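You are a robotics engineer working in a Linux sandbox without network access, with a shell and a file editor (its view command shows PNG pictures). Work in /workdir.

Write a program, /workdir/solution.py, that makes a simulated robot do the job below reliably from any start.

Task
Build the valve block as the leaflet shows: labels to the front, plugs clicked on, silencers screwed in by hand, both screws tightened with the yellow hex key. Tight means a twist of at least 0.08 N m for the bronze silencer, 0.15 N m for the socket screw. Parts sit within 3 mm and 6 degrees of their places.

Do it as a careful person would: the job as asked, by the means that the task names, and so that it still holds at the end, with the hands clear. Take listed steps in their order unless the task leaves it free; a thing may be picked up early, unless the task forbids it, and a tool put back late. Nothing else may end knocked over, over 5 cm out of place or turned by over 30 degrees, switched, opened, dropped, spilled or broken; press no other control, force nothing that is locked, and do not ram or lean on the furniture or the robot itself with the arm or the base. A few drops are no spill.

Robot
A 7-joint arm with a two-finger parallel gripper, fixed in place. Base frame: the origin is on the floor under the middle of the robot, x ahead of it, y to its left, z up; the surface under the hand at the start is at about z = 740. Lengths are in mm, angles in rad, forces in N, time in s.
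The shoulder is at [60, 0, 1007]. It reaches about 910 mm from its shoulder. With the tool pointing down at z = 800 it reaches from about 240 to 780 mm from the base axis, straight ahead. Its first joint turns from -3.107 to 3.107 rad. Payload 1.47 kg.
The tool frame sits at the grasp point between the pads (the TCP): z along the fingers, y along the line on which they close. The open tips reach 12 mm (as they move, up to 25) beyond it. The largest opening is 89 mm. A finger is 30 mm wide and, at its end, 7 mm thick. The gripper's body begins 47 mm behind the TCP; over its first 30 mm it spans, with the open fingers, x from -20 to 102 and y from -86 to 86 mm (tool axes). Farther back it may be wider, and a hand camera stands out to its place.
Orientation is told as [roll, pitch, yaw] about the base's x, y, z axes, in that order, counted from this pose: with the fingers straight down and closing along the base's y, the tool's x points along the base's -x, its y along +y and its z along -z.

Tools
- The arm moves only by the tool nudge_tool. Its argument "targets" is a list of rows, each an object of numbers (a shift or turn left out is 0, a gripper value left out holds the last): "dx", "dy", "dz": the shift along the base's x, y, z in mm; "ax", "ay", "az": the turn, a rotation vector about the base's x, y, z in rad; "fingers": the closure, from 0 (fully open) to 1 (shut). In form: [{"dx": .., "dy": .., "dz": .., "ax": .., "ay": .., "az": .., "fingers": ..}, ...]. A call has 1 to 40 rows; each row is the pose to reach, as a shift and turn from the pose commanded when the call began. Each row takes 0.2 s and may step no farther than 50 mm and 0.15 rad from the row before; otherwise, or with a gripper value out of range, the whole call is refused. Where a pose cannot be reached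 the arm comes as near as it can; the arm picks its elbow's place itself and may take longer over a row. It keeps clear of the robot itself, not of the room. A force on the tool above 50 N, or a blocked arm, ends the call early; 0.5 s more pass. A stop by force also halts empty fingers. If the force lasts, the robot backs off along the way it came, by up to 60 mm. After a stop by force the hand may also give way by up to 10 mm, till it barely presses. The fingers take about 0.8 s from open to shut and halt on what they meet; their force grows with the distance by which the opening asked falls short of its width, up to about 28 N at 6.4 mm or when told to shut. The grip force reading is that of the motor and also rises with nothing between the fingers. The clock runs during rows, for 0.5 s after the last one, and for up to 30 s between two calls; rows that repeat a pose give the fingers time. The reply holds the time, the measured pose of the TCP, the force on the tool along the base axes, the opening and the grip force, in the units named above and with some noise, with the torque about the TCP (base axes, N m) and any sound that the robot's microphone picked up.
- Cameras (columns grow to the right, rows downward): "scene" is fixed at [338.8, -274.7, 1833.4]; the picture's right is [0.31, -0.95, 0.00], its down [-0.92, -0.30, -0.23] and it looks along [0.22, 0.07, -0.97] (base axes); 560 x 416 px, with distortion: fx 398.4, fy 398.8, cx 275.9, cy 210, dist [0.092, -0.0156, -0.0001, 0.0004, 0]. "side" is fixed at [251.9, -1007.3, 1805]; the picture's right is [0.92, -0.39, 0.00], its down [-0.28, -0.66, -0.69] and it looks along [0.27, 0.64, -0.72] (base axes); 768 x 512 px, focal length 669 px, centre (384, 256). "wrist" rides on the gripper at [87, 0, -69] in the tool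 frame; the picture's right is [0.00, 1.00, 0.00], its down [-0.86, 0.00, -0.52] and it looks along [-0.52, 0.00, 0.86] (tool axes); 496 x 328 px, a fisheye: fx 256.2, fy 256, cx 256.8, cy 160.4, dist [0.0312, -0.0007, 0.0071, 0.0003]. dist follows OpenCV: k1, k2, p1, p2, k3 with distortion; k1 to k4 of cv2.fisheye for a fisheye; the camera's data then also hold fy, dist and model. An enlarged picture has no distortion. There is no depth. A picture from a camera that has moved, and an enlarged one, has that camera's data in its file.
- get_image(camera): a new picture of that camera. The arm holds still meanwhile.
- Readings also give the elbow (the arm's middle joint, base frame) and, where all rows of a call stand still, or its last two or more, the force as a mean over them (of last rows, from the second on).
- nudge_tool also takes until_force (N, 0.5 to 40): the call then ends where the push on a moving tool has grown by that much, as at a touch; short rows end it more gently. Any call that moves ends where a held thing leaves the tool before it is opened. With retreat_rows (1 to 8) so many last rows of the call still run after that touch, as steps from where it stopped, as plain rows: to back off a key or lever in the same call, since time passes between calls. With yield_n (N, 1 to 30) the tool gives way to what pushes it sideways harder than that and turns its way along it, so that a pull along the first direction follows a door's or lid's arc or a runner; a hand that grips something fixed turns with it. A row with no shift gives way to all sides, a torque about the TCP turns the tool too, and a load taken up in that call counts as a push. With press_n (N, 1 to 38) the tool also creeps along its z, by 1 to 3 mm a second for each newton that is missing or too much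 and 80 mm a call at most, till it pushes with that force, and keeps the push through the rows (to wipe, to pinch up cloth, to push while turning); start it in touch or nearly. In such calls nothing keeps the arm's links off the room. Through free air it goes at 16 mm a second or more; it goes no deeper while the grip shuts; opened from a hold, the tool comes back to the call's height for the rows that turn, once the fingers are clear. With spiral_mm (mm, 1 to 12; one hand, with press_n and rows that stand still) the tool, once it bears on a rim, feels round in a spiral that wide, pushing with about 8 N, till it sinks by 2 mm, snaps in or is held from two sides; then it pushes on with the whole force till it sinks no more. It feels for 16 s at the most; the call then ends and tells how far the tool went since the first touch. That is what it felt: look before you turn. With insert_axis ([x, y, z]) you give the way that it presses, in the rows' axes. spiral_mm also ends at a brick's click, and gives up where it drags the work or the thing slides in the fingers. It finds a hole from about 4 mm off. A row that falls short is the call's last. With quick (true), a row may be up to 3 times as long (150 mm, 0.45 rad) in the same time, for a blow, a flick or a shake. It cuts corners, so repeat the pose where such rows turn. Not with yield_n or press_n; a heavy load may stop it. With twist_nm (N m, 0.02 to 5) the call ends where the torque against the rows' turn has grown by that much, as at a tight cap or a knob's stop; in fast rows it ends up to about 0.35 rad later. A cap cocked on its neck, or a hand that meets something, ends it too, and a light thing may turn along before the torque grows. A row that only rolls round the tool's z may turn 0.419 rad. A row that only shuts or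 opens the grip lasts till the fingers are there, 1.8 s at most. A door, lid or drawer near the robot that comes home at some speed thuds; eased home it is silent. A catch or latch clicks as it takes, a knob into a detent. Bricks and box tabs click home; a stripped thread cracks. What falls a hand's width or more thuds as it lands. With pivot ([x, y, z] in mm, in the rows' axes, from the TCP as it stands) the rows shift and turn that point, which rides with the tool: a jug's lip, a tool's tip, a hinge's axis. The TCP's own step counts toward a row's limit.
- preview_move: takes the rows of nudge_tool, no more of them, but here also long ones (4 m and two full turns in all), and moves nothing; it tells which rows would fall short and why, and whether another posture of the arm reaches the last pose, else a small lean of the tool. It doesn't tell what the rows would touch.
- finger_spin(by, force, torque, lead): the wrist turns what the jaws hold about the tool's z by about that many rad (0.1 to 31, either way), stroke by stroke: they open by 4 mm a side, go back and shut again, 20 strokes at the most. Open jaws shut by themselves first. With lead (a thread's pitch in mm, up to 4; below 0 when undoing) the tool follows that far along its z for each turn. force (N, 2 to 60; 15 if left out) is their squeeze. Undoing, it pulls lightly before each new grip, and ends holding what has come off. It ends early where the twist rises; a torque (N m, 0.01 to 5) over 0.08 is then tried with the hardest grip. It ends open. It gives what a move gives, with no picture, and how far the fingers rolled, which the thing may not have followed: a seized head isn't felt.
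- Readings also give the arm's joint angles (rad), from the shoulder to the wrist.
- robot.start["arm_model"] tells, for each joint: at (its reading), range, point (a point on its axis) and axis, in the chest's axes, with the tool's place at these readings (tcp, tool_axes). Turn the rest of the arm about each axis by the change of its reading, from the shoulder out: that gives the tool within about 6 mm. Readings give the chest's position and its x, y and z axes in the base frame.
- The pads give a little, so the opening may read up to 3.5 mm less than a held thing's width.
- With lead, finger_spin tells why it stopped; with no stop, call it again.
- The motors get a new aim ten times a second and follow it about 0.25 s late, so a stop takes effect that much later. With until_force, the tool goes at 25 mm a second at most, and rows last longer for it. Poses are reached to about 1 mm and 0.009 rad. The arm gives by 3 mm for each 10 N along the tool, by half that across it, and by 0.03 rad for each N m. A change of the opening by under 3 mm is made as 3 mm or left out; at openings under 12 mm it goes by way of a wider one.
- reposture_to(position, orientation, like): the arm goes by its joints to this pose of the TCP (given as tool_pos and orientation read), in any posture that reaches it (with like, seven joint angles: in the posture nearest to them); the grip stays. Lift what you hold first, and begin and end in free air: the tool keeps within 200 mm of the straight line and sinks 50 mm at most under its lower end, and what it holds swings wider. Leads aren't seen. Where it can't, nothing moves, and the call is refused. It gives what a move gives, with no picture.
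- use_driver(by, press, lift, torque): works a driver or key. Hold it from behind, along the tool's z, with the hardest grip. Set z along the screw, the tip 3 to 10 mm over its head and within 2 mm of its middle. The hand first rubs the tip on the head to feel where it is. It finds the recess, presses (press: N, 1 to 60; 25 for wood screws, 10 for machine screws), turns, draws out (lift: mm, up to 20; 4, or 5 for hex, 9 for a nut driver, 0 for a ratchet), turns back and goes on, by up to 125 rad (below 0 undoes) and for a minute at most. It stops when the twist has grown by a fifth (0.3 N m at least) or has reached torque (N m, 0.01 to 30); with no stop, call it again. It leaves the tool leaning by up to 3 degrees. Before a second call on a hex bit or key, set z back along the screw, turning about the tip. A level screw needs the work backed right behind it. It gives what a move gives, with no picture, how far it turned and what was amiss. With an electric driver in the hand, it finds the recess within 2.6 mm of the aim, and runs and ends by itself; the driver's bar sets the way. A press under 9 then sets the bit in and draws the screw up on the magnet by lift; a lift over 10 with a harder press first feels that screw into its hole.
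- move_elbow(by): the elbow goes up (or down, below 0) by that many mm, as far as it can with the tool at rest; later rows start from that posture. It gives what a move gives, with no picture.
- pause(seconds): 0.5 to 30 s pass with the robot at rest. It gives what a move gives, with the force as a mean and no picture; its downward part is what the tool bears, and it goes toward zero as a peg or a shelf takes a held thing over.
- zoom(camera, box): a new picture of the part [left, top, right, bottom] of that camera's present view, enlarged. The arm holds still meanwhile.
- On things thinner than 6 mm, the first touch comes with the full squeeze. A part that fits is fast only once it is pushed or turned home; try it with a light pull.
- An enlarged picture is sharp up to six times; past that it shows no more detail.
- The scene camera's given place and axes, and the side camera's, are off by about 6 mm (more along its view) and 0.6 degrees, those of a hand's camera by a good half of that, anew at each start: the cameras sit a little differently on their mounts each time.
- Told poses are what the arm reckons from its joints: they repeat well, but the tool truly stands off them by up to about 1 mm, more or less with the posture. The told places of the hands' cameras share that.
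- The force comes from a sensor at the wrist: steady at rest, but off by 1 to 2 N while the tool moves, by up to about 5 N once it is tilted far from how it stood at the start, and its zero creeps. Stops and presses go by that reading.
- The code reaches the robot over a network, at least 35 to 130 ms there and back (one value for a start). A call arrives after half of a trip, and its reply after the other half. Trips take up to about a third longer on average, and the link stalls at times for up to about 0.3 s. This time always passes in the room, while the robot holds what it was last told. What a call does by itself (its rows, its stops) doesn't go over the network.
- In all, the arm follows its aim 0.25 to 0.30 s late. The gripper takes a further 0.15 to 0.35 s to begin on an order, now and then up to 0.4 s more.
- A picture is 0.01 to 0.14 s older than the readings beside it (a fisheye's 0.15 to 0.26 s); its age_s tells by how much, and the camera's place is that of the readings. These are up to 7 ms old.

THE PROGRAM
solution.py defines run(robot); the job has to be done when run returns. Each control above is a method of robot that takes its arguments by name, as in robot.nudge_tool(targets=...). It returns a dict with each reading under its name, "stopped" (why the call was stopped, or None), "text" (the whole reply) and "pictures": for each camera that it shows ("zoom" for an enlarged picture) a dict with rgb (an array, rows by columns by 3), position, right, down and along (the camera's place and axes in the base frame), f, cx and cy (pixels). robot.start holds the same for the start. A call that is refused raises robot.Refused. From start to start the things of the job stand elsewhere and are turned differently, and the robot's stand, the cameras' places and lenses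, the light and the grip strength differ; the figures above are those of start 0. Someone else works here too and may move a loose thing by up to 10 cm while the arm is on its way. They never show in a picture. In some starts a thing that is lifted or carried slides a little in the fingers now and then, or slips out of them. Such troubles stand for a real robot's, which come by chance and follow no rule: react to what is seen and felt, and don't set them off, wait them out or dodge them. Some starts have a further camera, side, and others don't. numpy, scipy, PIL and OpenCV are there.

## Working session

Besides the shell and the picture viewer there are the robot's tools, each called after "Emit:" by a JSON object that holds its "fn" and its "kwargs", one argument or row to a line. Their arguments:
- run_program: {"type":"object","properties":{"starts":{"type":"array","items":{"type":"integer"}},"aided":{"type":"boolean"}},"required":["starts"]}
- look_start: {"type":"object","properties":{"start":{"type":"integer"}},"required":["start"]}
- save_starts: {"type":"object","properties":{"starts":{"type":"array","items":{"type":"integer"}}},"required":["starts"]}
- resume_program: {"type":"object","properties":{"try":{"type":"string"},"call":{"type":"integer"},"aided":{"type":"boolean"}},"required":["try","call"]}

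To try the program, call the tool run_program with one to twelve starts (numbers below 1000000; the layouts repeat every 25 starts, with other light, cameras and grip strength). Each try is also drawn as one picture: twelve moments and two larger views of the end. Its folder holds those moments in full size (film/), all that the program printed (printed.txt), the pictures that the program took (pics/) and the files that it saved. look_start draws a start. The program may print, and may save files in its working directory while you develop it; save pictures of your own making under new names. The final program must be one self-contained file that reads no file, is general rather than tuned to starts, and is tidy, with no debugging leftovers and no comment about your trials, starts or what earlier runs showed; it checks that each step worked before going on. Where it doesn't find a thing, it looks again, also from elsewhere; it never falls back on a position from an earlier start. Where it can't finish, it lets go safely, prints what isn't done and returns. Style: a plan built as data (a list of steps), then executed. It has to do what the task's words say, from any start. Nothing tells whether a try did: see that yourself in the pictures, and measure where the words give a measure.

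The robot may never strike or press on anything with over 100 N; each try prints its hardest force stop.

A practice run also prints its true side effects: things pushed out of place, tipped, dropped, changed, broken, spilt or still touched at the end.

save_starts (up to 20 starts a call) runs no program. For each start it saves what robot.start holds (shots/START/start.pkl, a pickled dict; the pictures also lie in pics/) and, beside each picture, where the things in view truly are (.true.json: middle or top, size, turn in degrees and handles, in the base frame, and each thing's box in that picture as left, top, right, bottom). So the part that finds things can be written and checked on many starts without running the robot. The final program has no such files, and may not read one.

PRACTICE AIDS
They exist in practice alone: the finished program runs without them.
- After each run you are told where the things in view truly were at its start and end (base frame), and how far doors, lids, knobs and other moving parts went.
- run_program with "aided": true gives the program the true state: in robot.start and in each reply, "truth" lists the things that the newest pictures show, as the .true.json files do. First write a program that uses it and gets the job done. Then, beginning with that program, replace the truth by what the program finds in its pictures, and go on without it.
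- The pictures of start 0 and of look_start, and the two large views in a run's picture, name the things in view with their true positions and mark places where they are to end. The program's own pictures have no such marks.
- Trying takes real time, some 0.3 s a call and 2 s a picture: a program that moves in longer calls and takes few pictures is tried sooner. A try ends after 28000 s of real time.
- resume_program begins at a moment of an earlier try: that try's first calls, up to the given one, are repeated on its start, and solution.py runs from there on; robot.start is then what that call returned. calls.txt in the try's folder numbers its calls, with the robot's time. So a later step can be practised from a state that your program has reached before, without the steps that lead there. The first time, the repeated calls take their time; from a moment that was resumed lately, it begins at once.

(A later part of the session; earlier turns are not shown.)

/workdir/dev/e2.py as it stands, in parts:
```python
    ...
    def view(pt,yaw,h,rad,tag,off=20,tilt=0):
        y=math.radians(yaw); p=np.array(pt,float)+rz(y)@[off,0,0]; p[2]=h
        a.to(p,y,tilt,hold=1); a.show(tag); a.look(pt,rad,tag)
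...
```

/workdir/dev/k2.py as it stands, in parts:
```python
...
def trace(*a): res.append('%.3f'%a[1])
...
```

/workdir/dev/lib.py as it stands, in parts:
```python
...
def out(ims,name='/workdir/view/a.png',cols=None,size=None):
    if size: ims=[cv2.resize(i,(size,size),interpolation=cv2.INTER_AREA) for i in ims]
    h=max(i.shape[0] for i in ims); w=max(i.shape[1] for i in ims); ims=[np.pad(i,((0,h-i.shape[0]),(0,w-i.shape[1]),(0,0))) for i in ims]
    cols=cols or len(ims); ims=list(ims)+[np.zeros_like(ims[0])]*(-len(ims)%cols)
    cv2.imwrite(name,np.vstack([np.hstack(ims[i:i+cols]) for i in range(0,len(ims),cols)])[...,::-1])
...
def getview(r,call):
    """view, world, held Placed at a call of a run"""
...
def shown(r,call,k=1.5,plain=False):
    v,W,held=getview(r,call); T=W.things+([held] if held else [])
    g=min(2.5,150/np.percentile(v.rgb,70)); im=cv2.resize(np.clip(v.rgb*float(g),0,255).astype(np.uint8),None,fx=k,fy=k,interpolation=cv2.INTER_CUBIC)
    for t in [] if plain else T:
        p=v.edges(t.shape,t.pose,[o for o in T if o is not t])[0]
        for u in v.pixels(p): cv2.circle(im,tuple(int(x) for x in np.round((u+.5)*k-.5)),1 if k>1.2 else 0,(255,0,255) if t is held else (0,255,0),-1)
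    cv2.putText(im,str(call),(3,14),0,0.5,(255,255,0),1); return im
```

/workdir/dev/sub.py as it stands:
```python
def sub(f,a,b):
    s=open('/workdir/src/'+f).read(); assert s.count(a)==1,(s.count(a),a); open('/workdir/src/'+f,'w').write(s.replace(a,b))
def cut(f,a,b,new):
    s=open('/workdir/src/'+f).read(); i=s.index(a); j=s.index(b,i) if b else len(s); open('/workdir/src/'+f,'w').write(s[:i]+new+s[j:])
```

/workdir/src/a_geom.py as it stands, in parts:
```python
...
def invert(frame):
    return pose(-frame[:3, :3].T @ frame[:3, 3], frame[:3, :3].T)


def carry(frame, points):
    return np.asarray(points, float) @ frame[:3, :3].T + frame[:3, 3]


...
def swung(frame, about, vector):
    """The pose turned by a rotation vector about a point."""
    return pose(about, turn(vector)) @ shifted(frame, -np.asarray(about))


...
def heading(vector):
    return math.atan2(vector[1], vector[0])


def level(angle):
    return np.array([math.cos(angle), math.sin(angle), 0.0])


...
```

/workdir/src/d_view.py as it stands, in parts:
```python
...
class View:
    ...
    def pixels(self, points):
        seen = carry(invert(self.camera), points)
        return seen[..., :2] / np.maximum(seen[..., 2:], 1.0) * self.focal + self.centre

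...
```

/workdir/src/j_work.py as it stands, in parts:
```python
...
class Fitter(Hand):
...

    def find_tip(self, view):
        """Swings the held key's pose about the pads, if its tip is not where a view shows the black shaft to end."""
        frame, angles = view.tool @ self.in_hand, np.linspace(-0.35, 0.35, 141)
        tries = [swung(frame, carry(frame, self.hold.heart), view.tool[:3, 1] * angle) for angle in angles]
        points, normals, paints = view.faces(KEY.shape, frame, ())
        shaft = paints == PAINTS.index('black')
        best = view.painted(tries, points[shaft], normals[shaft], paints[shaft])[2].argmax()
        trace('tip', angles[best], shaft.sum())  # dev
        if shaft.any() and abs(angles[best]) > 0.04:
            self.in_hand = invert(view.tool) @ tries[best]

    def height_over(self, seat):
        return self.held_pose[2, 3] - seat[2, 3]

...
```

```bash
cd /workdir && cat src/d_view.py src/a_geom.py && cat dev/k2.py dev/k3.py dev/lib.py
```

```text
# ---------------------------------------------------------------- pictures

# Each paint's hue and the half width round it (degrees), and its least and most saturation, with the bench as grey.
HUES = {'blue': (222, 22, 0.45, 2), 'navy': (226, 26, 0.14, 0.75), 'red': (0, 13, 0.38, 2), 'orange': (25, 13, 0.33, 2),
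        'yellow': (53, 17, 0.3, 2), 'brass': (47, 21, 0.3, 2), 'bronze': (33, 20, 0.24, 2)}
EDGE_BIAS = 0.12
Placed = namedtuple('Placed', 'shape pose')
Proof = namedtuple('Proof', 'area shown paint edges merit')


def ramp(values, middle, width):
    return np.clip((values - middle) / width + 0.5, 0, 1)


def coarse(spacing):
    """The nearest of a few standard spacings, so that sampled shapes can be reused."""
    return 2 ** (round(3 * math.log2(spacing)) / 3)


@functools.lru_cache(maxsize=None)
def fingers(opening):
    """The fingers and their links at an opening in whole millimetres, in the tool frame."""
    tip = tip_depth(opening)
    return Shape(*(block(width, outer - inner, tip - back, tip - front, (0, side * (opening + inner + outer) / 2))
                   for width, inner, outer, front, back in ((30, 0.6, 7, 0, 18), (30, 0.6, 14, 17, 45),
                                                            (34, 2, 26, 36, 60), (34, 2, 55, 48, 90))
                   for side in (-1, 1)))


class Eye:
    """The hand's camera: its pose in the tool frame, its lens and its colour cast."""

    def __init__(self, picture, tool):
        self.lens = picture
        self.mount = invert(tool) @ pose(picture['position'], np.c_[picture['right'], picture['down'], picture['along']])
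        self.mount[:3, :3] = turn(turn_of(self.mount))
        self.cast = np.ones(3, np.float32)

    def box(self, seen, radius):
        """The part of the fisheye picture that holds a ball, whose middle is given in the camera's frame."""
        lens, off = self.lens, math.atan2(norm(seen[:2]), seen[2])
        middle = np.array([lens['cx'], lens['cy']]) + lens['f'] * off * level(heading(seen))[:2]
        size = np.array(lens['rgb'].shape[1::-1])
        half = np.clip(lens['f'] * math.atan2(radius, norm(seen)), 35, size.min() / 2)
        middle = np.clip(middle, half, size - half)
        return [int(round(side)) for side in (*(middle - half), *(middle + half))]


class View:
    """An undistorted picture from the hand's camera, with the pose and opening that the hand had."""

    def __init__(self, picture, tool, opening, eye):
        self.rgb = picture['rgb']
        self.focal, self.centre = picture['f'], np.array([picture['cx'], picture['cy']])
        self.size = np.array(self.rgb.shape[1::-1])
        self.tool, self.eye, self.fingers = tool, eye, Placed(fingers(round(opening)), tool)
        self.smooth = cv2.GaussianBlur(np.sqrt(self.rgb.astype(np.float32) + 8) * 16, (0, 0), 0.7)
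        self.grain = float(np.median(np.linalg.norm(np.diff(self.smooth, axis=1), axis=2)))

    @property
    def camera(self):
        return self.tool @ self.eye.mount

    def pixels(self, points):
        seen = carry(invert(self.camera), points)
        return seen[..., :2] / np.maximum(seen[..., 2:], 1.0) * self.focal + self.centre

    def holds(self, pixels, border=4):
        return ((pixels > border) & (pixels < self.size - 1 - border)).all(-1)

    def point_at(self, pixel, height):
        """Where the ray of this pixel meets the level plane at this height."""
        ray = self.camera[:3, :3] @ np.r_[(np.asarray(pixel) - self.centre) / self.focal, 1]
        return self.camera[:3, 3] + ray * (height - self.camera[2, 3]) / min(ray[2], -1e-3)

    def scale(self, point):
        """Millimetres per pixel at this point."""
        return max(carry(invert(self.camera), point)[2], 30.0) / self.focal

    def covered(self, placed, grown):
        """The mask of the pixels that these placed shapes cover, grown by some pixels."""
        mask = np.zeros(self.size[::-1], np.uint8)
        for thing in placed:
            for piece in thing.shape.pieces:
                corners = np.clip(self.pixels(carry(thing.pose, corners_of(piece))), -20000, 20000)
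                cv2.fillConvexPoly(mask, cv2.convexHull(np.round(corners).astype(np.int32)), 1)
        return cv2.dilate(mask, np.ones((2 * grown + 1,) * 2, np.uint8)) > 0

    def hidden(self, points, screens):
        """Which of the points lie behind or deep within these placed shapes."""
        hidden, eye = np.zeros(len(points), bool), self.camera[:3, 3]
        points = points + 3 * (eye - points) / np.linalg.norm(eye - points, axis=1, keepdims=True)
        middle = points.mean(0) if len(points) else eye
        ray, width = eye - middle, np.linalg.norm(points - middle, axis=1).max(initial=0)
        for screen in screens:
            off = carry(screen.pose, screen.shape.middle) - middle
            if norm(off - ray * np.clip(off @ ray / (ray @ ray + 1e-9), 0, 1)) < screen.shape.radius + width:
                inward = invert(screen.pose)
                hidden |= screen.shape.hides(carry(inward, points), carry(inward, eye), 0.3)
        return hidden

    def paints(self):
        """For each paint and pixel: 1 where it is that paint, -1 where it is not, 0 where the picture cannot tell."""
        def hsv(blur):
            colours = cv2.GaussianBlur(self.rgb.astype(np.float32), (0, 0), blur) / self.eye.cast
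            return cv2.split(cv2.cvtColor(colours / 255, cv2.COLOR_RGB2HSV))

        def hued(name, hue, saturation, value):
            middle, half, least, most = HUES[name]
            return (ramp(-np.abs(wrap(hue - middle, 360)), -half, 6) * ramp(saturation, least, 0.12)
                    * ramp(-saturation, -most, 0.08) * ramp(value * saturation, 0.05, 0.03))

        hue, saturation, value = sharp = hsv(0.8)
        maps = {name: hued(name, *sharp) for name in HUES}
        maps['bronze'] = hued('bronze', *hsv(1.5 / self.scale(self.point_at(self.size / 2, BENCH + 40))))
        blind = self.covered([self.fingers], 3)
        bright = value / np.median(value[~blind & (saturation <= max(0.2, np.median(saturation)))])
        maps['black'] = ramp(-bright, -0.62, 0.4) * ramp(-saturation * bright, -0.2, 0.08)
        maps['grey'] = ramp(-saturation, -0.28, 0.1)
        maps['mirror'] = np.ones_like(value)
        warm = ramp(saturation * np.cos(np.radians(hue - 45)), 0.06, 0.03)
        maps['white'] = 0.45 + (warm - 0.45) * maps['grey'] * ramp(bright, 0.5, 0.1)     # colours may be print on it
        stack = np.array([2 * maps[name] - 1 for name in PAINTS], np.float32) * ~blind
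        stack[:, [0, -1], :] = stack[:, :, [0, -1]] = 0
        return stack

    def painted(self, frames, points, normals, paints):
        """For a shape's skin at each of some poses: how its points' paints agree, the solid angles that they fill,
        and a score. A paint that the bare bench shows too earns nothing."""
        frames = invert(self.camera) @ np.asarray(frames)
        axes = frames[:, :3, :3].transpose(0, 2, 1)
        seen = points @ axes + frames[:, None, :3, 3]
        pixels = seen[..., :2] / np.maximum(seen[..., 2:], 1.0) * self.focal + self.centre
        columns, rows = np.moveaxis(np.clip(np.round(pixels), 0, self.size - 1).astype(int), -1, 0)
        filled = np.maximum(-(seen * (normals @ axes)).sum(-1), 0) / np.square(seen).sum(-1) ** 1.5
        marks = self.paints[paints, rows, columns]
        return marks, filled, (np.minimum(marks, paints > PAINTS.index('grey')) * filled).sum(1)

    def faces(self, shape, frame, screens):
        """The part of a shape's skin that faces the camera and that nothing hides."""
        eye = carry(invert(frame), self.camera[:3, 3])
        points, normals, paints = shape.skin(coarse(max(shape.radius / 14, 2 * self.scale(carry(frame, shape.middle)))))
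        keep = ((eye - points) * normals).sum(1) > 0
        lifted = points[keep] + 0.02 * normals[keep] / np.linalg.norm(normals[keep], axis=1, keepdims=True)
        keep[keep] = ~shape.hides(lifted, eye, 0) & ~self.hidden(carry(frame, lifted), screens)
        return points[keep], normals[keep], paints[keep]

    def edges(self, shape, frame, screens):
        """Points on the edges of a shape that should show, the edges' directions, and the points' spacing."""
        spacing = coarse(max(3 * self.scale(carry(frame, shape.middle)), shape.radius / 120))
        points, ways = shape.edges(carry(invert(frame), self.camera[:3, 3]), spacing)
        points, ways = carry(frame, points), ways @ frame[:3, :3].T
        keep = self.holds(self.pixels(points))
        keep[keep] = ~self.hidden(points[keep], [*screens, self.fingers])
        return points[keep], ways[keep], spacing

    def edges_near(self, points, ways, reach):
        """For points on a model's edges: the picture's edge near each, the direction across it, and its strength."""
        pixels = self.pixels(points)
        along = self.pixels(points + 0.1 * ways) - pixels
        along /= np.linalg.norm(along, axis=1, keepdims=True) + 1e-12
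        across = np.c_[-along[:, 1], along[:, 0]]
        steps = np.arange(-math.ceil(reach) - 1, math.ceil(reach) + 1.01, 0.5)
        profile = 0
        for side in (-1.5, 0, 1.5):
            grid = (pixels[:, None] + across[:, None] * steps[:, None] + along[:, None] * side).astype(np.float32)
            profile = profile + cv2.remap(self.smooth, grid[..., 0], grid[..., 1], cv2.INTER_LINEAR,
                                          borderMode=cv2.BORDER_REPLICATE) / 3
        slope, steps = np.linalg.norm(profile[:, 2:] - profile[:, :-2], axis=2), steps[1:-1]
        peak = (slope[:, 1:-1] > slope[:, :-2]) & (slope[:, 1:-1] >= slope[:, 2:])
        merit = np.where(peak, np.sqrt(slope[:, 1:-1]) * np.exp(-0.5 * (steps[1:-1] / (0.8 * reach)) ** 2), 0)
        rows, best = np.arange(len(points)), merit.argmax(1) + 1
        before, top, after = slope[rows, best - 1], slope[rows, best], slope[rows, best + 1]
        offset = steps[best] + 0.25 * (before - after) / np.minimum(before - 2 * top + after, -1e-6)
        strength = np.where(merit.max(1) > 0, np.clip((top - 1.5 * self.grain - 0.5) / 6, 0, 1), 0)
        return np.where(strength > 0, offset, 0), across, strength


def slide(shape, frame, views, screens, step, plane=np.eye(3)):
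    """Slides and turns a shape till its paints lie best on those in the views. Gives its pose and score.

    It keeps to the plane of the first two of these axes.
    """
    faces = [(view, view.faces(shape, frame, screens)) for view in views]
    finest = min(view.scale(carry(frame, shape.middle)) for view in views)
    for _ in range(80):
        middle = carry(frame, shape.middle)
        tries = np.repeat([swung(frame, middle, plane[:, 2] * side * step / shape.radius) for side in (0, -1, 1)], 9, axis=0)
        tries[:, :3, 3] += step * np.array(list(itertools.product((0, -1, 1), repeat=2)) * 3) @ plane[:, :2].T
        scores = sum(view.painted(tries, *skin)[2] for view, skin in faces)
        frame = tries[scores.argmax()]
        if not scores.argmax():
            step /= 2
            if step < max(finest / 2, 0.2):
                break
    return frame, scores.max()


def fit(shape, start, views, slack, basis=None, reach=3.0, screens=(), begin=(0,) * 6):
    """Lays a shape's edges on those in the views, from a pose that is up to `reach` mm off.

    `slack` is how far the pose may shift and turn in the axes of `basis` (level axes at its middle if left out), and
    `begin` is the shift and turn that is tried first.
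    """
    basis = pose(carry(start, shape.middle)) if basis is None else basis
    change, firmness = np.array(begin, float), np.diag(1 / np.square(slack))
    frame = basis @ twist(change) @ invert(basis) @ start
    for share in (1, 1, 0.7, 0.5, 0.3, 0.15, 0, 0):
        normal, right = firmness.copy(), firmness @ -change
        for view in views:
            points, ways, _ = view.edges(shape, frame, screens)
            if len(points) < 8:
                continue
            middle, scale = points.mean(0), view.scale(points.mean(0))
            pixels_reach = max(reach * share / scale, 0.6 / scale, 2.0)
            offset, across, strength = view.edges_near(points, ways, pixels_reach)
            seen = carry(invert(view.camera), points)
            slant = -(across * seen[:, :2]).sum(1, keepdims=True) / seen[:, 2:]
            pull = np.c_[across, slant] * view.focal / seen[:, 2:] @ view.camera[:3, :3].T
            rows = np.c_[pull @ basis[:3, :3], np.cross(carry(invert(basis), points) - change[:3], pull @ basis[:3, :3])]
            weight = strength / (1 + (offset / (0.35 * pixels_reach)) ** 2) * min(1, 150 / len(points)) / 0.5 ** 2
            # Light and blur bias all edges of one picture alike: allow for a small false shift, zoom and turn.
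            size = math.sqrt(((points - middle) ** 2).sum(1).mean())
            bias = max(EDGE_BIAS, 0.3 * scale) * np.c_[pull, np.cross(points - middle, pull) / size,
                                                       pull @ (middle - view.camera[:3, 3]) / size]
            rows, shared = np.c_[rows, offset], bias.T * weight
            sums = rows.T @ (rows * weight[:, None])
            sums -= (shared @ rows).T @ np.linalg.solve(shared @ bias + np.eye(7), shared @ rows)
            normal, right = normal + sums[:6, :6], right + sums[:6, 6]
        change += np.linalg.solve(normal, right)
        frame = basis @ twist(change) @ invert(basis) @ start
    return frame


def judge(shape, frame, views, screens=()):
    """How well the views bear out a shape at a pose.

    Gives the area in view, the share of the shape that is within the pictures, the shares of its paint and of its
    edges that agree with them, and a merit by which rival poses can be ranked.
    """
    area = whole = agreed = earned = length = borne = 1e-6
    for view in views:
        (marks,), (filled,), (score,) = view.painted([frame], *view.faces(shape, frame, screens))
        square = norm(carry(frame, shape.middle) - view.camera[:3, 3]) ** 2
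        area, whole = area + square * filled @ (marks != 0), whole + square * filled.sum()
        agreed, earned = agreed + square * filled @ marks, earned + square * score
        points, ways, spacing = view.edges(shape, frame, screens)
        if len(points):
            scale = view.scale(points.mean(0))
            offset, _, strength = view.edges_near(points, ways, max(0.6 / scale, 2.0))
            borne += spacing * np.minimum(2 * strength, 1) @ (np.abs(offset) < max(1.0, 0.35 / scale))
            length += spacing * len(points)
    return Proof(area, area / whole, 0.5 + 0.5 * agreed / area, borne / (length + 1), earned / 10 + 2 * borne - length)


def settle(shape, start, view, slack, basis=None, screens=()):
    """The best of several fits to a close view, which begin at a pose and round it. Gives the pose and its proof."""
    levers = np.repeat([1, shape.radius], 3)
    begins = [np.zeros(6)] + [np.eye(6)[axis] * by / levers for by in (1.3, -1.3, 3, -3) for axis in range(6)
                              if slack[axis] * levers[axis] > 0.7 * abs(by)]
    best = None
    for begin in begins:
        frame = fit(shape, start, [view], slack, basis, 2, screens, begin)
        proof = judge(shape, frame, [view], screens)
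        if best is None or proof.merit > best[1].merit + 5:
            best = frame, proof
        if proof.edges > 0.88:
            break
    return best


"""Builds the valve block: silencers, valves, blanking block, plugs, clamp bar and screws.

Lengths are in mm, angles in rad. A pose is a 4 x 4 matrix. The job is the list PLAN at the end of the file.
"""
import functools
import itertools
import math
from collections import namedtuple

import cv2
import numpy as np
from scipy.optimize import least_squares
from scipy.spatial.transform import Rotation

# ---------------------------------------------------------------- poses

X, Y, Z = np.eye(3)


def turn(vector):
    return cv2.Rodrigues(np.asarray(vector, float))[0]


def turn_of(matrix):
    return Rotation.from_matrix(matrix[:3, :3]).as_rotvec()


def pose(place=(0, 0, 0), axes=None):
    result = np.eye(4)
    result[:3, 3] = place
    if axes is not None:
        result[:3, :3] = axes
    return result


def invert(frame):
    return pose(-frame[:3, :3].T @ frame[:3, 3], frame[:3, :3].T)


def carry(frame, points):
    return np.asarray(points, float) @ frame[:3, :3].T + frame[:3, 3]


def shifted(frame, by):
    return pose(frame[:3, 3] + by, frame[:3, :3])


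def swung(frame, about, vector):
    """The pose turned by a rotation vector about a point."""
    return pose(about, turn(vector)) @ shifted(frame, -np.asarray(about))


def twist(six):
    return pose(six[:3], turn(six[3:]))


def twist_of(frame):
    return np.r_[frame[:3, 3], turn_of(frame)]


def wrap(angle, period=2 * math.pi):
    return (angle + period / 2) % period - period / 2


def heading(vector):
    return math.atan2(vector[1], vector[0])


def level(angle):
    return np.array([math.cos(angle), math.sin(angle), 0.0])


def norm(vector):
    return float(np.linalg.norm(vector))


exec(open('/workdir/dev/lib.py').read())
import types
def trace(*a): res.append('%.3f'%a[1])
for r in sys.argv[1:]:
    R=recs(r); res=[]
    for c in sorted(R):
        if R[c]['held'] and R[c]['held'][0]=='hex key':
            v,W,held=getview(r,c)
            h=types.SimpleNamespace(world=W,in_hand=invert(v.tool)@held.pose,hold=HOLDS[KEY][0])
            res.append('| %d'%c); Fitter.find_tip(h,v)
    print(r,' '.join(res))
exec(open('/workdir/dev/lib.py').read())
ims=[]
for r,c in [('025_start103',570),('025_start103',624),('025_start109',562),('025_start109',686),('024_start10',634),('025_start109',768)]:
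    v,W,held=getview(r,c); u=v.pixels(carry(held.pose,Z*20)).astype(int); x0,y0=np.clip(u-(60,90),0,496-200)
    b=((v.paints[PAINTS.index('black')]+1)*127).astype(np.uint8)
    ims+=[np.hstack([cv2.resize(a[y0:y0+200,x0:x0+120],None,fx=1,fy=1) for a in (v.rgb,np.dstack([b]*3))])]
    z=np.arange(50,-21,-4); px=v.pixels(carry(held.pose,np.outer(z,Z))).round().astype(int).clip(0,495)
    print(r,c,' '.join('%d'%v.rgb[y,x].max() for x,y in px))
out(ims,cols=6)
import pickle,sys,glob,time
def trace(*a): pass
exec(''.join(open(f).read() for f in sorted(glob.glob('/workdir/src/*.py'))))
np.set_printoptions(suppress=True,linewidth=160)
def eye_of(s):
    S=pickle.load(open(f'/workdir/shots/{s}/start.pkl','rb'))
    return Eye(S['pictures']['wrist'],pose(S['tool_pos'],Rotation.from_euler('xyz',S['orientation']).as_matrix()@HAND_DOWN))
EYE=eye_of(0); EYE.mount=twist(np.array([86.1404,-3.2006,-65.0843,-0.4224,-0.4336,1.5315])); EYE.cast=np.array([1.01,1,1.17],np.float32)
def load(n): return pickle.load(open(glob.glob('/workdir/runs/%03d_*/log.pkl'%n)[0],'rb'))
def loads(n,s): return pickle.load(open('/workdir/runs/%03d_start%d/log.pkl'%(n,s),'rb'))
def V_(l,eye=None): return View(l['pic'],pose(l['p'],l['R']),l['opening'],eye or EYE)
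def overlay(v,items,k=1,gain=1,screens=()):
    im=cv2.resize(np.clip(v.rgb*float(gain),0,255).astype(np.uint8),None,fx=k,fy=k,interpolation=cv2.INTER_CUBIC)
    for (shape,frame),c in zip(items,itertools.cycle([(0,255,0),(255,0,255),(0,255,255)])):
        p=v.edges(shape,frame,screens)[0]
        for u in v.pixels(p): cv2.circle(im,tuple(int(t) for t in np.round((u+.5)*k-.5)),1 if k>1 else 0,c,-1)
    return im
PCOL=np.array([(0,0,0),(120,120,120),(255,255,255),(0,0,0),(0,80,255),(0,0,130),(255,0,0),(255,130,0),(255,255,0),(160,160,0),(120,60,20)],np.uint8)
def paintmap(v):
    P=v.paints*np.array([.01,.5,1,1,1,.9,1,1,1,.8,.7])[:,None,None]; im=PCOL[P.argmax(0)]; im[P.max(0)<=0]=(0,255,0); im[np.abs(P).max(0)==0]=(0,70,0); return im
def out(ims,name='/workdir/view/a.png',cols=None,size=None):
    if size: ims=[cv2.resize(i,(size,size),interpolation=cv2.INTER_AREA) for i in ims]
    h=max(i.shape[0] for i in ims); w=max(i.shape[1] for i in ims); ims=[np.pad(i,((0,h-i.shape[0]),(0,w-i.shape[1]),(0,0))) for i in ims]
    cols=cols or len(ims); ims=list(ims)+[np.zeros_like(ims[0])]*(-len(ims)%cols)
    cv2.imwrite(name,np.vstack([np.hstack(ims[i:i+cols]) for i in range(0,len(ims),cols)])[...,::-1])
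def survey(s):
    L=loads(19,s); e=eye_of(s); c=np.median(np.vstack([l['pic']['rgb'].reshape(-1,3) for l in L[:4]]),0); e.cast=(c/c[1]).astype(np.float32)
    return L,[V_(l,e) for l in L]
K={k.name:k for k in KINDS}
def rundir(r): return glob.glob('/workdir/runs/%s*'%r)[0] if not r[-1].isdigit() or '_' not in r else '/workdir/runs/'+r
def recs(r): return {d['call']:d for d in pickle.load(open(rundir(r)+'/views.pkl','rb'))}
def getview(r,call):
    """view, world, held Placed at a call of a run"""
    d=recs(r)[call]; e=eye_of(0); e.mount,e.cast=d['mount'],d['cast']
    fs=sorted(glob.glob(rundir(r)+'/pics/*_zoom.png'),key=lambda f:int(f.split('/')[-1].split('_')[0])); idx=sorted(recs(r)).index(call); f=fs[len(fs)-len(recs(r))+idx]
    v=View(dict(rgb=cv2.imread(f)[...,::-1].copy(),f=d['f'],cx=d['cx'],cy=d['cy']),d['tool'],d['opening'],e)
    W=World()
    for n,p,fx in d['things']:
        t=Thing(K[n],p); t.fixed=fx; W.things.append(t)
    held=d['held'] and Thing(K[d['held'][0]],d['tool']@d['held'][1])
    return v,W,held
def shown(r,call,k=1.5,plain=False):
    v,W,held=getview(r,call); T=W.things+([held] if held else [])
    g=min(2.5,150/np.percentile(v.rgb,70)); im=cv2.resize(np.clip(v.rgb*float(g),0,255).astype(np.uint8),None,fx=k,fy=k,interpolation=cv2.INTER_CUBIC)
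    for t in [] if plain else T:
        p=v.edges(t.shape,t.pose,[o for o in T if o is not t])[0]
        for u in v.pixels(p): cv2.circle(im,tuple(int(x) for x in np.round((u+.5)*k-.5)),1 if k>1.2 else 0,(255,0,255) if t is held else (0,255,0),-1)
    cv2.putText(im,str(call),(3,14),0,0.5,(255,255,0),1); return im
```

```bash
cd /workdir && cat src/f_world.py && cat dev/harness.py dev/build.py dev/x1.py dev/sub.py
```

```text
# ---------------------------------------------------------------- finding things

RESTING = (5, 5, 0.2, 0.003, 0.003, 0.2)        # the slack of a thing on a level surface
LOOSE = (8, 8, 8, 0.02, 0.02, 0.1)              # and of one seen by a camera that is not calibrated yet
Guess = namedtuple('Guess', 'kind pose proof')


class Thing:
    def __init__(self, kind, frame):
        self.kind, self.shape, self.pose = kind, kind.shape, frame
        self.fixed = kind is MANIFOLD       # it is not expected to move
        self.clicked = False                # it was heard to snap home
        self.failures = 0                   # of tries to pick it
        self.views = []                     # the close ones that showed it where it is now

    @property
    def middle(self):
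        return carry(self.pose, self.shape.middle)


def sound(proof):
    return proof.shown > 0.45 and proof.paint > 0.62 and proof.edges > 0.45 and proof.paint + proof.edges > 1.3


def guesses(kind, starts, views, screens, slack=RESTING, most=4):
    """The distinct poses to which the best of these starts settle, the likeliest first."""
    shape, step, distinct = kind.shape, kind.shape.radius / 3, []
    slid = sorted((slide(shape, start, views, screens, step) for start in starts), key=lambda pair: -pair[1])
    for frame, score in slid:
        if score > max(0, 0.7 * slid[0][1]) and len(distinct) < most and all(kind.apart(frame, other) for other in distinct):
            distinct.append(frame)
    distinct += [swung(frame, carry(frame, shape.middle), Z * HALF) for frame in distinct[:1]]
    found = []
    for frame in distinct:
        scale = min(view.scale(frame[:3, 3]) for view in views)
        frame = fit(shape, slide(shape, frame, views, screens, step)[0], views, slack,
                    reach=max(2.0, 4 * scale, shape.radius / 25), screens=screens)
        proof = judge(shape, frame, views, screens)
        toppled = (1 - frame[2, 2]) ** 2 * 20 * scale       # a coarse picture needs more to show an unusual pose
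        found.append(Guess(kind, frame, proof._replace(merit=proof.merit - toppled)))
    return sorted(found, key=lambda guess: -guess.proof.merit)


def right_way_round(thing, views):
    """The pose of a thing that looks nearly alike from both ends, by the vote of some views."""
    found = [guess for view in views for guess in guesses(thing.kind, [thing.pose], [view], (), LOOSE)]
    sides = [[guess for guess in found if side * guess.pose[:, 0] @ thing.pose[:, 0] > 0] for side in (1, -1)]
    winners = max(sides, key=lambda side: sum(guess.proof.merit for guess in side))
    return max(winners, key=lambda guess: guess.proof.merit).pose


def calibrate(eye, manifold, views):
    """Finds how the camera sits on the hand, and where the manifold stands, from views of it from several sides.

    Gives how far, in mm, the views still disagree.
    """
    told, shape = eye.mount, manifold.shape
    manifold.pose = MANIFOLD.standing(turn(Z * heading(manifold.pose[:, 0])), manifold.middle, BENCH)
    for reach, needed in ((5, 2), (3, 2), (2, 3)):
        sightings, start = [], manifold.pose
        for view in views:
            frame = fit(shape, slide(shape, start, [view], (), 4)[0] if reach > 2 else start, [view], LOOSE, reach=reach)
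            points = view.edges(shape, frame, ())[0][::8]
            trace('calib', reach, judge(shape, frame, [view]).edges)  # dev
            if judge(shape, frame, [view]).edges > 0.7:
                sightings.append((view, carry(invert(frame), points), view.pixels(points), view.scale(frame[:3, 3])))
        if len(sightings) < needed:
            return math.inf

        def misses(change):
            eye.mount = told @ twist(change[:6])
            manifold.pose = start @ pose((*change[6:8], 0), turn(Z * change[8]))
            return np.concatenate([(view.pixels(carry(manifold.pose, points)) - pixels).ravel() * scale / len(points) ** 0.5
                                   for view, points, pixels, scale in sightings])

        best = least_squares(lambda change: np.r_[misses(change) / 0.2, change[:3] / 4, change[3:6] / 0.007], np.zeros(9))
    return norm(misses(best.x)) / math.sqrt(len(sightings))


class World:
    """The things whose places are known, and the one in the hand, which is not among them."""

    def __init__(self):
        self.things, self.held = [], None
        self.lost_at = None     # where a thing went missing that has not been looked for yet
        self.decoys = []        # things that a close look did not bear out

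    def of(self, kind):
        return [thing for thing in self.things if thing.kind is kind]

    def besides(self, *things):
        return [thing for thing in self.things if thing not in things]

    def loose(self, kind):
        return [thing for thing in self.of(kind) if not thing.fixed]

    def mounted(self, kind, seat):
        """The thing of this kind that has been mounted at a seat, or None."""
        return next((thing for thing in self.of(kind) if thing.fixed and norm((thing.pose - seat)[:2, 3]) < 8), None)

    def lacks(self, kind):
        return len(self.of(kind)) + bool(self.held and self.held.kind is kind) < kind.count

    def berths(self, kind):
        """The poses at which holders take a thing of this kind."""
        if kind is KEY:
            return [stand.pose @ pose(Z * -44) for stand in self.of(STAND)]
        return [tray.pose @ pose(X * slot) for tray in self.of(TRAY) for slot in SLOTS if not kind.folds]

    def berthed(self, kind, frame):
        return any(norm((frame - berth)[:3, 3]) < 8 for berth in self.berths(kind))

    def blobs(self, kind, view):
        """The middles of the patches of a kind's paint that no known thing accounts for."""
        known = [thing for thing in self.things if thing.kind.paint == kind.paint or thing.kind not in (MANIFOLD, TRAY, STAND)]
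        mask = (view.paints[PAINTS.index(kind.paint)] > 0.3) & ~view.covered(known, 3)
        _, _, stats, middles = cv2.connectedComponentsWithStats(mask.astype(np.uint8))
        smallest = np.prod(np.sort(np.ptp(corners_of(kind.shape.pieces[0]), axis=0))[1:]) / 4
        spots = [view.point_at(middle, BENCH + 20) for middle in middles]
        return [middle for middle, spot, area in zip(middles[1:], spots[1:], stats[1:, cv2.CC_STAT_AREA])
                if area * view.scale(spot) ** 2 > smallest and norm(spot - SHOULDER) < 1300]

    def floor_at(self, spot):
        """The height of the top that a thing would rest on at this spot."""
        tops = [BENCH]
        for thing in self.things:
            if (thing.fixed or thing.kind in (TRAY, STAND)) and thing.pose[2, 2] > 0.99:
                local = carry(invert(thing.pose), spot)
                tops += [thing.pose[2, 3] + piece.high[2] for piece in thing.shape.blocks
                         if ((piece.low < local) & (local < piece.high))[:2].all()]
        return max(tops)

    def starts(self, kind, view, pixel):
        """Poses from which to try a kind on a patch of its paint: first those in a holder, then those on a top."""
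        hearts = [(berth, carry(berth, kind.heart)) for berth in self.berths(kind)]
        berths = [berth for berth, heart in hearts if norm(view.pixels(heart) - pixel) * view.scale(heart) < 20]
        if berths:
            yield [pose(berth[:3, 3], axes) for berth in berths for axes in kind.headings(np.eye(3))]
        resting = []
        for rest in kind.rests:
            raised = carry(kind.standing(rest, Z, 0), kind.heart)[2]
            for floor in {self.floor_at(view.point_at(pixel, BENCH + top + raised)) for top in (0, 26, 36, 52, 76)} | {BENCH}:
                spot = view.point_at(pixel, floor + raised)
                if 0 <= self.floor_at(spot) - floor < 8:
                    resting += [kind.standing(axes, spot, floor) for axes in kind.headings(rest)]
        yield resting

    def likely(self, kind, view, pixel, screens, slack=RESTING, most=4, known=()):
        """The poses of a kind that a view bears out at a pixel, the likeliest first."""
        for starts in self.starts(kind, view, pixel):
            found = [guess for guess in guesses(kind, [*known, *starts], [view], screens, slack, most) if sound(guess.proof)]
            if found:
                return found
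        return []

    def notice(self, views, kinds, slack=RESTING):
        """Adds the things of these kinds that the views show and that are not known yet."""
        found = []
        for kind, view in itertools.product(filter(self.lacks, kinds), views):
            for pixel in self.blobs(kind, view):
                found += [(guess, view) for guess in self.likely(kind, view, pixel, self.things, slack)[:1]]
        for guess, view in sorted(found, key=lambda pair: (not self.berthed(*pair[0][:2]), -pair[0].proof.merit)):
            proof = judge(guess.kind.shape, guess.pose, [view], self.things)
            heart = carry(guess.pose, guess.kind.heart)
            others = self.things + [decoy for decoy in self.decoys if decoy.kind is guess.kind]
            alone = all(thing.shape.distance(carry(invert(thing.pose), [heart]))[0] > 3 for thing in others)
            if sound(proof) and proof.area > 0.7 * guess.proof.area and alone and self.lacks(guess.kind):
                self.things.append(Thing(guess.kind, guess.pose))
                trace('noticed', guess.kind.name, guess.pose, proof)  # dev

    def review(self, views):
        """Forgets the loose things that the views show to be gone, and adds those that they show anew."""
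        for view, thing in itertools.product(views, list(self.things)):
            if not thing.fixed and thing in self.things:
                proof = judge(thing.shape, thing.pose, [view], self.besides(thing))
                if proof.shown > 0.7 and proof.area > thing.shape.radius ** 2 / 2 and proof.paint < 0.55:
                    self.things.remove(thing)
                    trace('gone', thing.kind.name, thing.pose, proof)  # dev
        for kinds in ((LEAFLET,), (TRAY, STAND), (BAR, KEY, VALVE, BLANK, PLUG, SILENCER), (VALVE, PLUG, SILENCER), (SCREW,)):
            self.notice(views, kinds)

    def examine(self, thing, view):
        """Settles a loose thing's pose from a close view.

        Gives the lead of that pose over the best other one. If the thing is not there, forgets it and gives None.
        """
        kind, screens = thing.kind, self.besides(thing)
        found = self.likely(kind, view, view.pixels(carry(thing.pose, kind.heart)), screens, most=8, known=[thing.pose])
        if not found:
            self.things.remove(thing)
            self.decoys += [] if thing.views or self.berthed(kind, thing.pose) else [thing]
            return None
        if norm(carry(found[0].pose, kind.shape.middle) - thing.middle) > 5:
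            thing.views = []

        def merit(guess):
            refits = [(fit(kind.shape, guess.pose, [old], RESTING, reach=2, screens=screens), old) for old in thing.views]
            return guess.proof.merit + sum(judge(kind.shape, frame, [old], screens).merit for frame, old in refits)

        (best, frame), *others = sorted(((merit(guess), guess.pose) for guess in found), key=lambda pair: -pair[0])
        trace('examined', kind.name, frame, found[0].proof, [(round(best - m), round(kind.gap(frame, f))) for m, f in others])  # dev
        thing.pose = settle(kind.shape, kind.like(frame, thing.pose), view, RESTING, screens=screens)[0]
        thing.views = thing.views[-2:] + [view]
        for holder in self.of(STAND if kind is KEY else TRAY) if self.berthed(kind, frame) else ():
            holder.pose = fit(holder.shape, holder.pose, [view], (2, 2, 0.1, 0.003, 0.003, 0.03), screens=self.besides(holder))
        return min((best - rival for rival, other in others if kind.apart(frame, other)), default=math.inf)




# ================================================================ dev harness
import builtins, pickle, copyreg, os, time, traceback, glob
np.set_printoptions(suppress=True, linewidth=250, precision=2)
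class Dev:
    calls = 0; t = 0.0; log = open('log.txt', 'w'); views = []; fitter = None
def _fmt(a):
    if isinstance(a, np.ndarray) and a.shape == (4, 4):
        return '<%s yaw %.2f zz %.2f>' % (np.round(a[:3, 3], 1), heading(a[:, 0]), a[2, 2])
    if isinstance(a, Proof): return 'P(a%d s%.2f p%.2f e%.2f m%d)' % a
    if isinstance(a, (float, np.floating)): return '%.3f' % a
    if isinstance(a, np.ndarray) and a.shape == (6,): return '%s%s' % (np.round(a[:3], 2), np.array2string(a[3:], precision=3))
    if isinstance(a, str): return a.split(';')[0][:110] if a.startswith('stopped') else a
    return str(a)
def trace(*args):
    if args[0] == 'view':
        v, f = args[1], Dev.fitter
        Dev.views.append(dict(call=Dev.calls, tool=v.tool, opening=f.arm.opening, f=v.focal, cx=v.centre[0], cy=v.centre[1], mount=f.eye.mount, cast=f.eye.cast,
                              things=[(t.kind.name, t.pose, t.fixed) for t in f.world.things], held=f.world.held and (f.world.held.kind.name, f.in_hand), truth=Dev.truth))
        pickle.dump(Dev.views, open('views.pkl', 'wb')); return
    builtins.print('%4d %6.1f' % (Dev.calls, Dev.t), *map(_fmt, args), file=Dev.log, flush=True)
def print(*args):
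    builtins.print('[%d]' % Dev.calls, *args); trace('!!', *args)
class Counted:
    def __init__(self, robot): self._r = robot; self.start = robot.start; self.Refused = robot.Refused; Dev.truth = None
    def __getattr__(self, name):
        def call(**k):
            try: r = getattr(self._r, name)(**k)
            except self._r.Refused as e: trace('REFUSED', name, str(e)[:200]); raise
            Dev.calls += 1; Dev.t = r.get('time') or Dev.t; Dev.truth = r.get('truth')
            for l in r['text'].splitlines():
                if l.startswith('heard') or 'out of reach' in l or 'passed its limit' in l or 'left the' in l or 'short' in l: trace('>>', l[:200])
            return r
        return call
def _state(f):
    th = lambda t: t and dict(t.__dict__, kind=t.kind.name, shape=None, views=[])
    return dict(things=[th(t) for t in f.world.things], held=th(f.world.held), mount=f.eye.mount, cast=f.eye.cast, lens={k: v for k, v in f.eye.lens.items()},
                arm={k: v for k, v in f.arm.__dict__.items() if k not in ('robot', 'reply')}, hold=f.hold and f.world.held and [h is f.hold for h in HOLDS[f.world.held.kind]].index(True),
                rest={k: v for k, v in f.__dict__.items() if k not in ('arm', 'world', 'eye', 'hold')}, calls=Dev.calls)
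def _restore(robot, s):
    def th(d):
        k = next(k for k in KINDS if k.name == d['kind']); t = Thing(k, d['pose']); t.__dict__.update(d, kind=k, shape=k.shape); return t
    robot.start = dict(robot.start, pictures={'wrist': s['lens']}, **{'opening': 0, 'stopped': None, 'tool_pos': [0, 0, 0], 'orientation': [0, 0, 0], 'wrist_force': [0] * 3, 'moment': [0] * 3, 'joint angles': [0] * 7})
    f = Fitter(robot); f.__dict__.update(s['rest']); f.arm.__dict__.update(s['arm']); f.eye.mount, f.eye.cast = s['mount'], s['cast']
    f.world.things = [th(d) for d in s['things']]; f.world.held = s['held'] and th(s['held'])
    f.hold = f.world.held and HOLDS[f.world.held.kind][s['hold']]; Dev.calls = s['calls']
    return f
def run(robot):
    robot = Counted(robot); first = 0
    if RESUME:
        first = RESUME[1]; fitter = _restore(robot, pickle.load(open('/workdir/runs/%s/state%02d.pkl' % RESUME, 'rb')))
    else: fitter = Fitter(robot)
    Dev.fitter = fitter
    try:
        for number, step in list(enumerate(PLAN))[first:LAST]:
            pickle.dump(_state(fitter), open('state%02d.pkl' % number, 'wb')); trace('==== step', number, step.words, 'cpu %.0f' % time.process_time())
            if number in SKIP: continue
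            if not carry_out(fitter, step):
                fitter.leave(); print('Not done from step', number, step.words); return
        pickle.dump(_state(fitter), open('state%02d.pkl' % (number + 1), 'wb')); print('done')
    except Exception:
        trace(traceback.format_exc()); raise
"""build.py [prod] | [last=N] [resume=RUN:STEP] [skip=a,b]"""
import sys,glob,subprocess
a=dict(x.split('=') if '=' in x else (x,1) for x in sys.argv[1:])
s=''.join(open(f).read() for f in sorted(glob.glob('/workdir/src/*.py')))
if 'prod' in a:
    s=''.join(l for l in s.splitlines(True) if not l.rstrip().endswith('# dev')); assert 'trace' not in s
else:
    r=a.get('resume'); r=r and (r.split(':')[0],int(r.split(':')[1]))
    s+='\nRESUME, LAST, SKIP = %r, %s, (%s)\n'%(r,a.get('last'),a['skip']+',' if 'skip' in a else '')+open('/workdir/dev/harness.py').read()
    if 'exp' in a: s+=open(a['exp']).read()
    if r:
        import pickle; print('resume at call',pickle.load(open('/workdir/runs/%s/state%02d.pkl'%r,'rb'))['calls'])
open(a.get('out','/workdir/solution.py'),'w').write(s); compile(s,'s','exec'); print(len(s.splitlines()),'lines')

import random
def seek(self, seat, way, style):
    arm=self.arm; axis=seat[:3,3]
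    over,radius=style
    start = shifted(arm.aim, Z * -over)
    for first, last in ((0,-0.37),(-0.37,-0.74),(-0.74,-1.11),(-1.11,-0.55),(-0.55,0)):
        if self.height_over(seat) < way.entry: return first
        shares=np.linspace(0,1,9 if radius else 5)[1:]
        rows=[shifted(swung(start, axis, Z*(first+(last-first)*s)), radius*level(s*math.tau)) for s in shares]
        arm.follow(rows+[swung(start,axis,Z*last)], twist_nm=0.15)
        trace('   seek',last,(self.held_pose-seat)[:3,3],arm.force,arm.stopped)
        if arm.force[2] < 2.0:
            self.feel_down(way.rim); start[2,3]=arm.aim[2,3]-over
    return last if self.height_over(seat) < way.entry else None
def experiment(self):
    seat=self.seat((*POSTS[0],48)); way=WAYS[KEY]; screw=self.world.mounted(SCREW,seat); (manifold,)=self.world.of(MANIFOLD)
    socket = self.fetch(KEY, shifted(screw.pose, Z * SOCKET_FLOOR))
    self.approach(manifold, socket, way); rnd=random.Random(1)
    for off in (0,0.8,1.5):
      for k in range(3):
        for style in ((2.5,0),(3,1.0),(4.5,0),(4.5,1.2)):
            s=swung(socket,socket[:3,3],Z*-rnd.uniform(0,1.05)); spot=off*level(rnd.uniform(0,7))
            self.bring(shifted(s,Z*9))
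            seen=self.sight(manifold,s,way,True)
            self.bring(shifted(seen, Z * (way.rim + 2.5) + spot)); a=(self.held_pose - seen)[:3, 3]
            self.feel_down(way.rim+6); b=(self.held_pose - seen)[:3, 3]
            r=seek(self,seen,way,style)
            trace('TRIAL',off,style,spot[:2],'over',a,'tap',b,'->',r,(self.held_pose - seen)[:3, 3])
            self.rise(max(way.rim + 4 - self.height_over(socket), 2))
PLAN[20]=Step('experiment',experiment,()); LAST=21
def sub(f,a,b):
    s=open('/workdir/src/'+f).read(); assert s.count(a)==1,(s.count(a),a); open('/workdir/src/'+f,'w').write(s.replace(a,b))
def cut(f,a,b,new):
    s=open('/workdir/src/'+f).read(); i=s.index(a); j=s.index(b,i) if b else len(s); open('/workdir/src/'+f,'w').write(s[:i]+new+s[j:])
```

```bash
cd /workdir && cat > /tmp/e1.py <<'EOF'
exec(open('/workdir/dev/sub.py').read())
cut('j_work.py','    def find_tip(self, view):','    def height_over','''    def find_tip(self, view):
        """Swings the held key's pose about the pads, if its tip is not where a view shows the dark shaft to end."""
        frame, across, angles = view.tool @ self.in_hand, view.tool[:3, 1], np.linspace(-0.35, 0.35, 141)
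        tries = np.array([swung(frame, carry(frame, self.hold.heart), across * angle) for angle in angles])
        ends = carry(frame, Z * 1.6) + (tries - frame)[:, :3, 3] + 3.3 * level(heading((view.camera - frame)[:3, 3]))
        on, beyond, left, right = (view.brightness(ends + by) for by in (2 * Z, -2 * Z, 8 * Z - 5.5 * across, 8 * Z + 5.5 * across))
        steps = (beyond - on) * (np.minimum(left, right) > 1.2 * view.brightness(ends + 8 * Z))
        best = steps.argmax()
        trace('tip', angles[best], steps[best])  # dev
        if steps[best] > 25 and abs(angles[best]) > 0.04:
            self.in_hand = invert(view.tool) @ tries[best]

''')
sub('d_view.py','''    def point_at(self, pixel, height):''','''    def brightness(self, points):
        columns, rows = np.clip(np.round(self.pixels(points)), 0, self.size - 1).astype(int).T
        return self.smooth[rows, columns].max(1)

    def point_at(self, pixel, height):''')
EOF
python3 /tmp/e1.py && sed -i "s/res.append('%.3f'%a\[1\])/res.append('%.3f(%d)'%a[1:3])/" dev/k2.py && python3 dev/k2.py 025_start103 025_start109 024_start10; ls runs
```

```text
025_start103 | 543 0.005(113) | 550 0.000(107) | 561 -0.015(116) | 570 -0.020(100) | 579 -0.010(95) | 592 0.000(107) | 601 -0.325(20) | 606 0.100(4) | 613 0.005(88) | 624 0.055(4) | 637 0.065(3) | 646 0.000(4) | 655 0.040(4) | 664 0.085(6) | 675 0.110(69) | 684 0.005(4) | 693 0.155(14) | 702 -0.165(4) | 711 0.030(7) | 720 0.155(81) | 731 0.170(80) | 735 0.180(49)
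025_start109 | 555 -0.010(114) | 562 0.000(119) | 572 0.010(149) | 578 -0.015(141) | 586 0.000(145) | 600 0.000(143) | 620 0.135(56) | 624 -0.005(118) | 631 0.005(109) | 645 0.145(75) | 649 -0.005(102) | 655 -0.005(112) | 686 0.000(132) | 733 0.000(130) | 761 0.150(84) | 764 0.080(140) | 768 0.035(117)
024_start10 | 555 -0.005(130) | 562 0.000(128) | 571 0.000(125) | 583 0.000(134) | 594 0.000(126) | 623 0.130(59) | 627 0.000(113) | 634 -0.005(122) | 646 -0.005(121) | 689 0.005(122) | 698 0.000(127) | 709 -0.035(95) | 716 -0.350(8) | 725 -0.075(64) | 736 0.080(83) | 745 0.170(39) | 749 0.245(14) | 756 0.245(35) | 764 0.230(57) | 772 0.220(52) | 780 0.215(52) | 788 0.195(54) | 796 0.190(42) | 800 0.200(52) | 805 0.165(48) | 810 0.145(53) | 815 0.225(31) | 819 0.200(39) | 824 0.170(64) | 829 0.120(53) | 834 0.205(65)
003_start0
004_start0
005_start0
006_start0
007_start0
008_start0
009_start0
010_start0
011_start0
012_start0
013_start0
014_start0
015_start0
016_start0
017_start0
018_start0
019_start0
019_start1
019_start10
019_start11
019_start2
019_start3
019_start4
019_start5
019_start6
019_start7
019_start8
019_start9
021_start1
021_start2
022_start1
022_start2
022_start6
022_start9
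023_start2
024_start0
024_start10
024_start3
024_start9
025_start100
025_start103
025_start104
025_start109
```

```bash
cd /workdir && cat > dev/k4.py <<'EOF'
exec(open('/workdir/dev/lib.py').read())
ims=[]
for r,c in [('025_start109',620),('025_start109',645),('025_start103',601),('025_start103',624),('025_start103',664),('025_start103',675),('025_start103',720),('024_start10',623)]:
    v,W,held=getview(r,c); im=shown(r,c,1.0); u=v.pixels(carry(held.pose,Z*20)).astype(int); x0,y0=np.clip(u-(90,110),0,496-240)
    ims+=[cv2.resize(im[y0:y0+240,x0:x0+180],None,fx=1.4,fy=1.4)]
out(ims,cols=4)
EOF
python3 dev/k4.py
```

```text
(no output)
```

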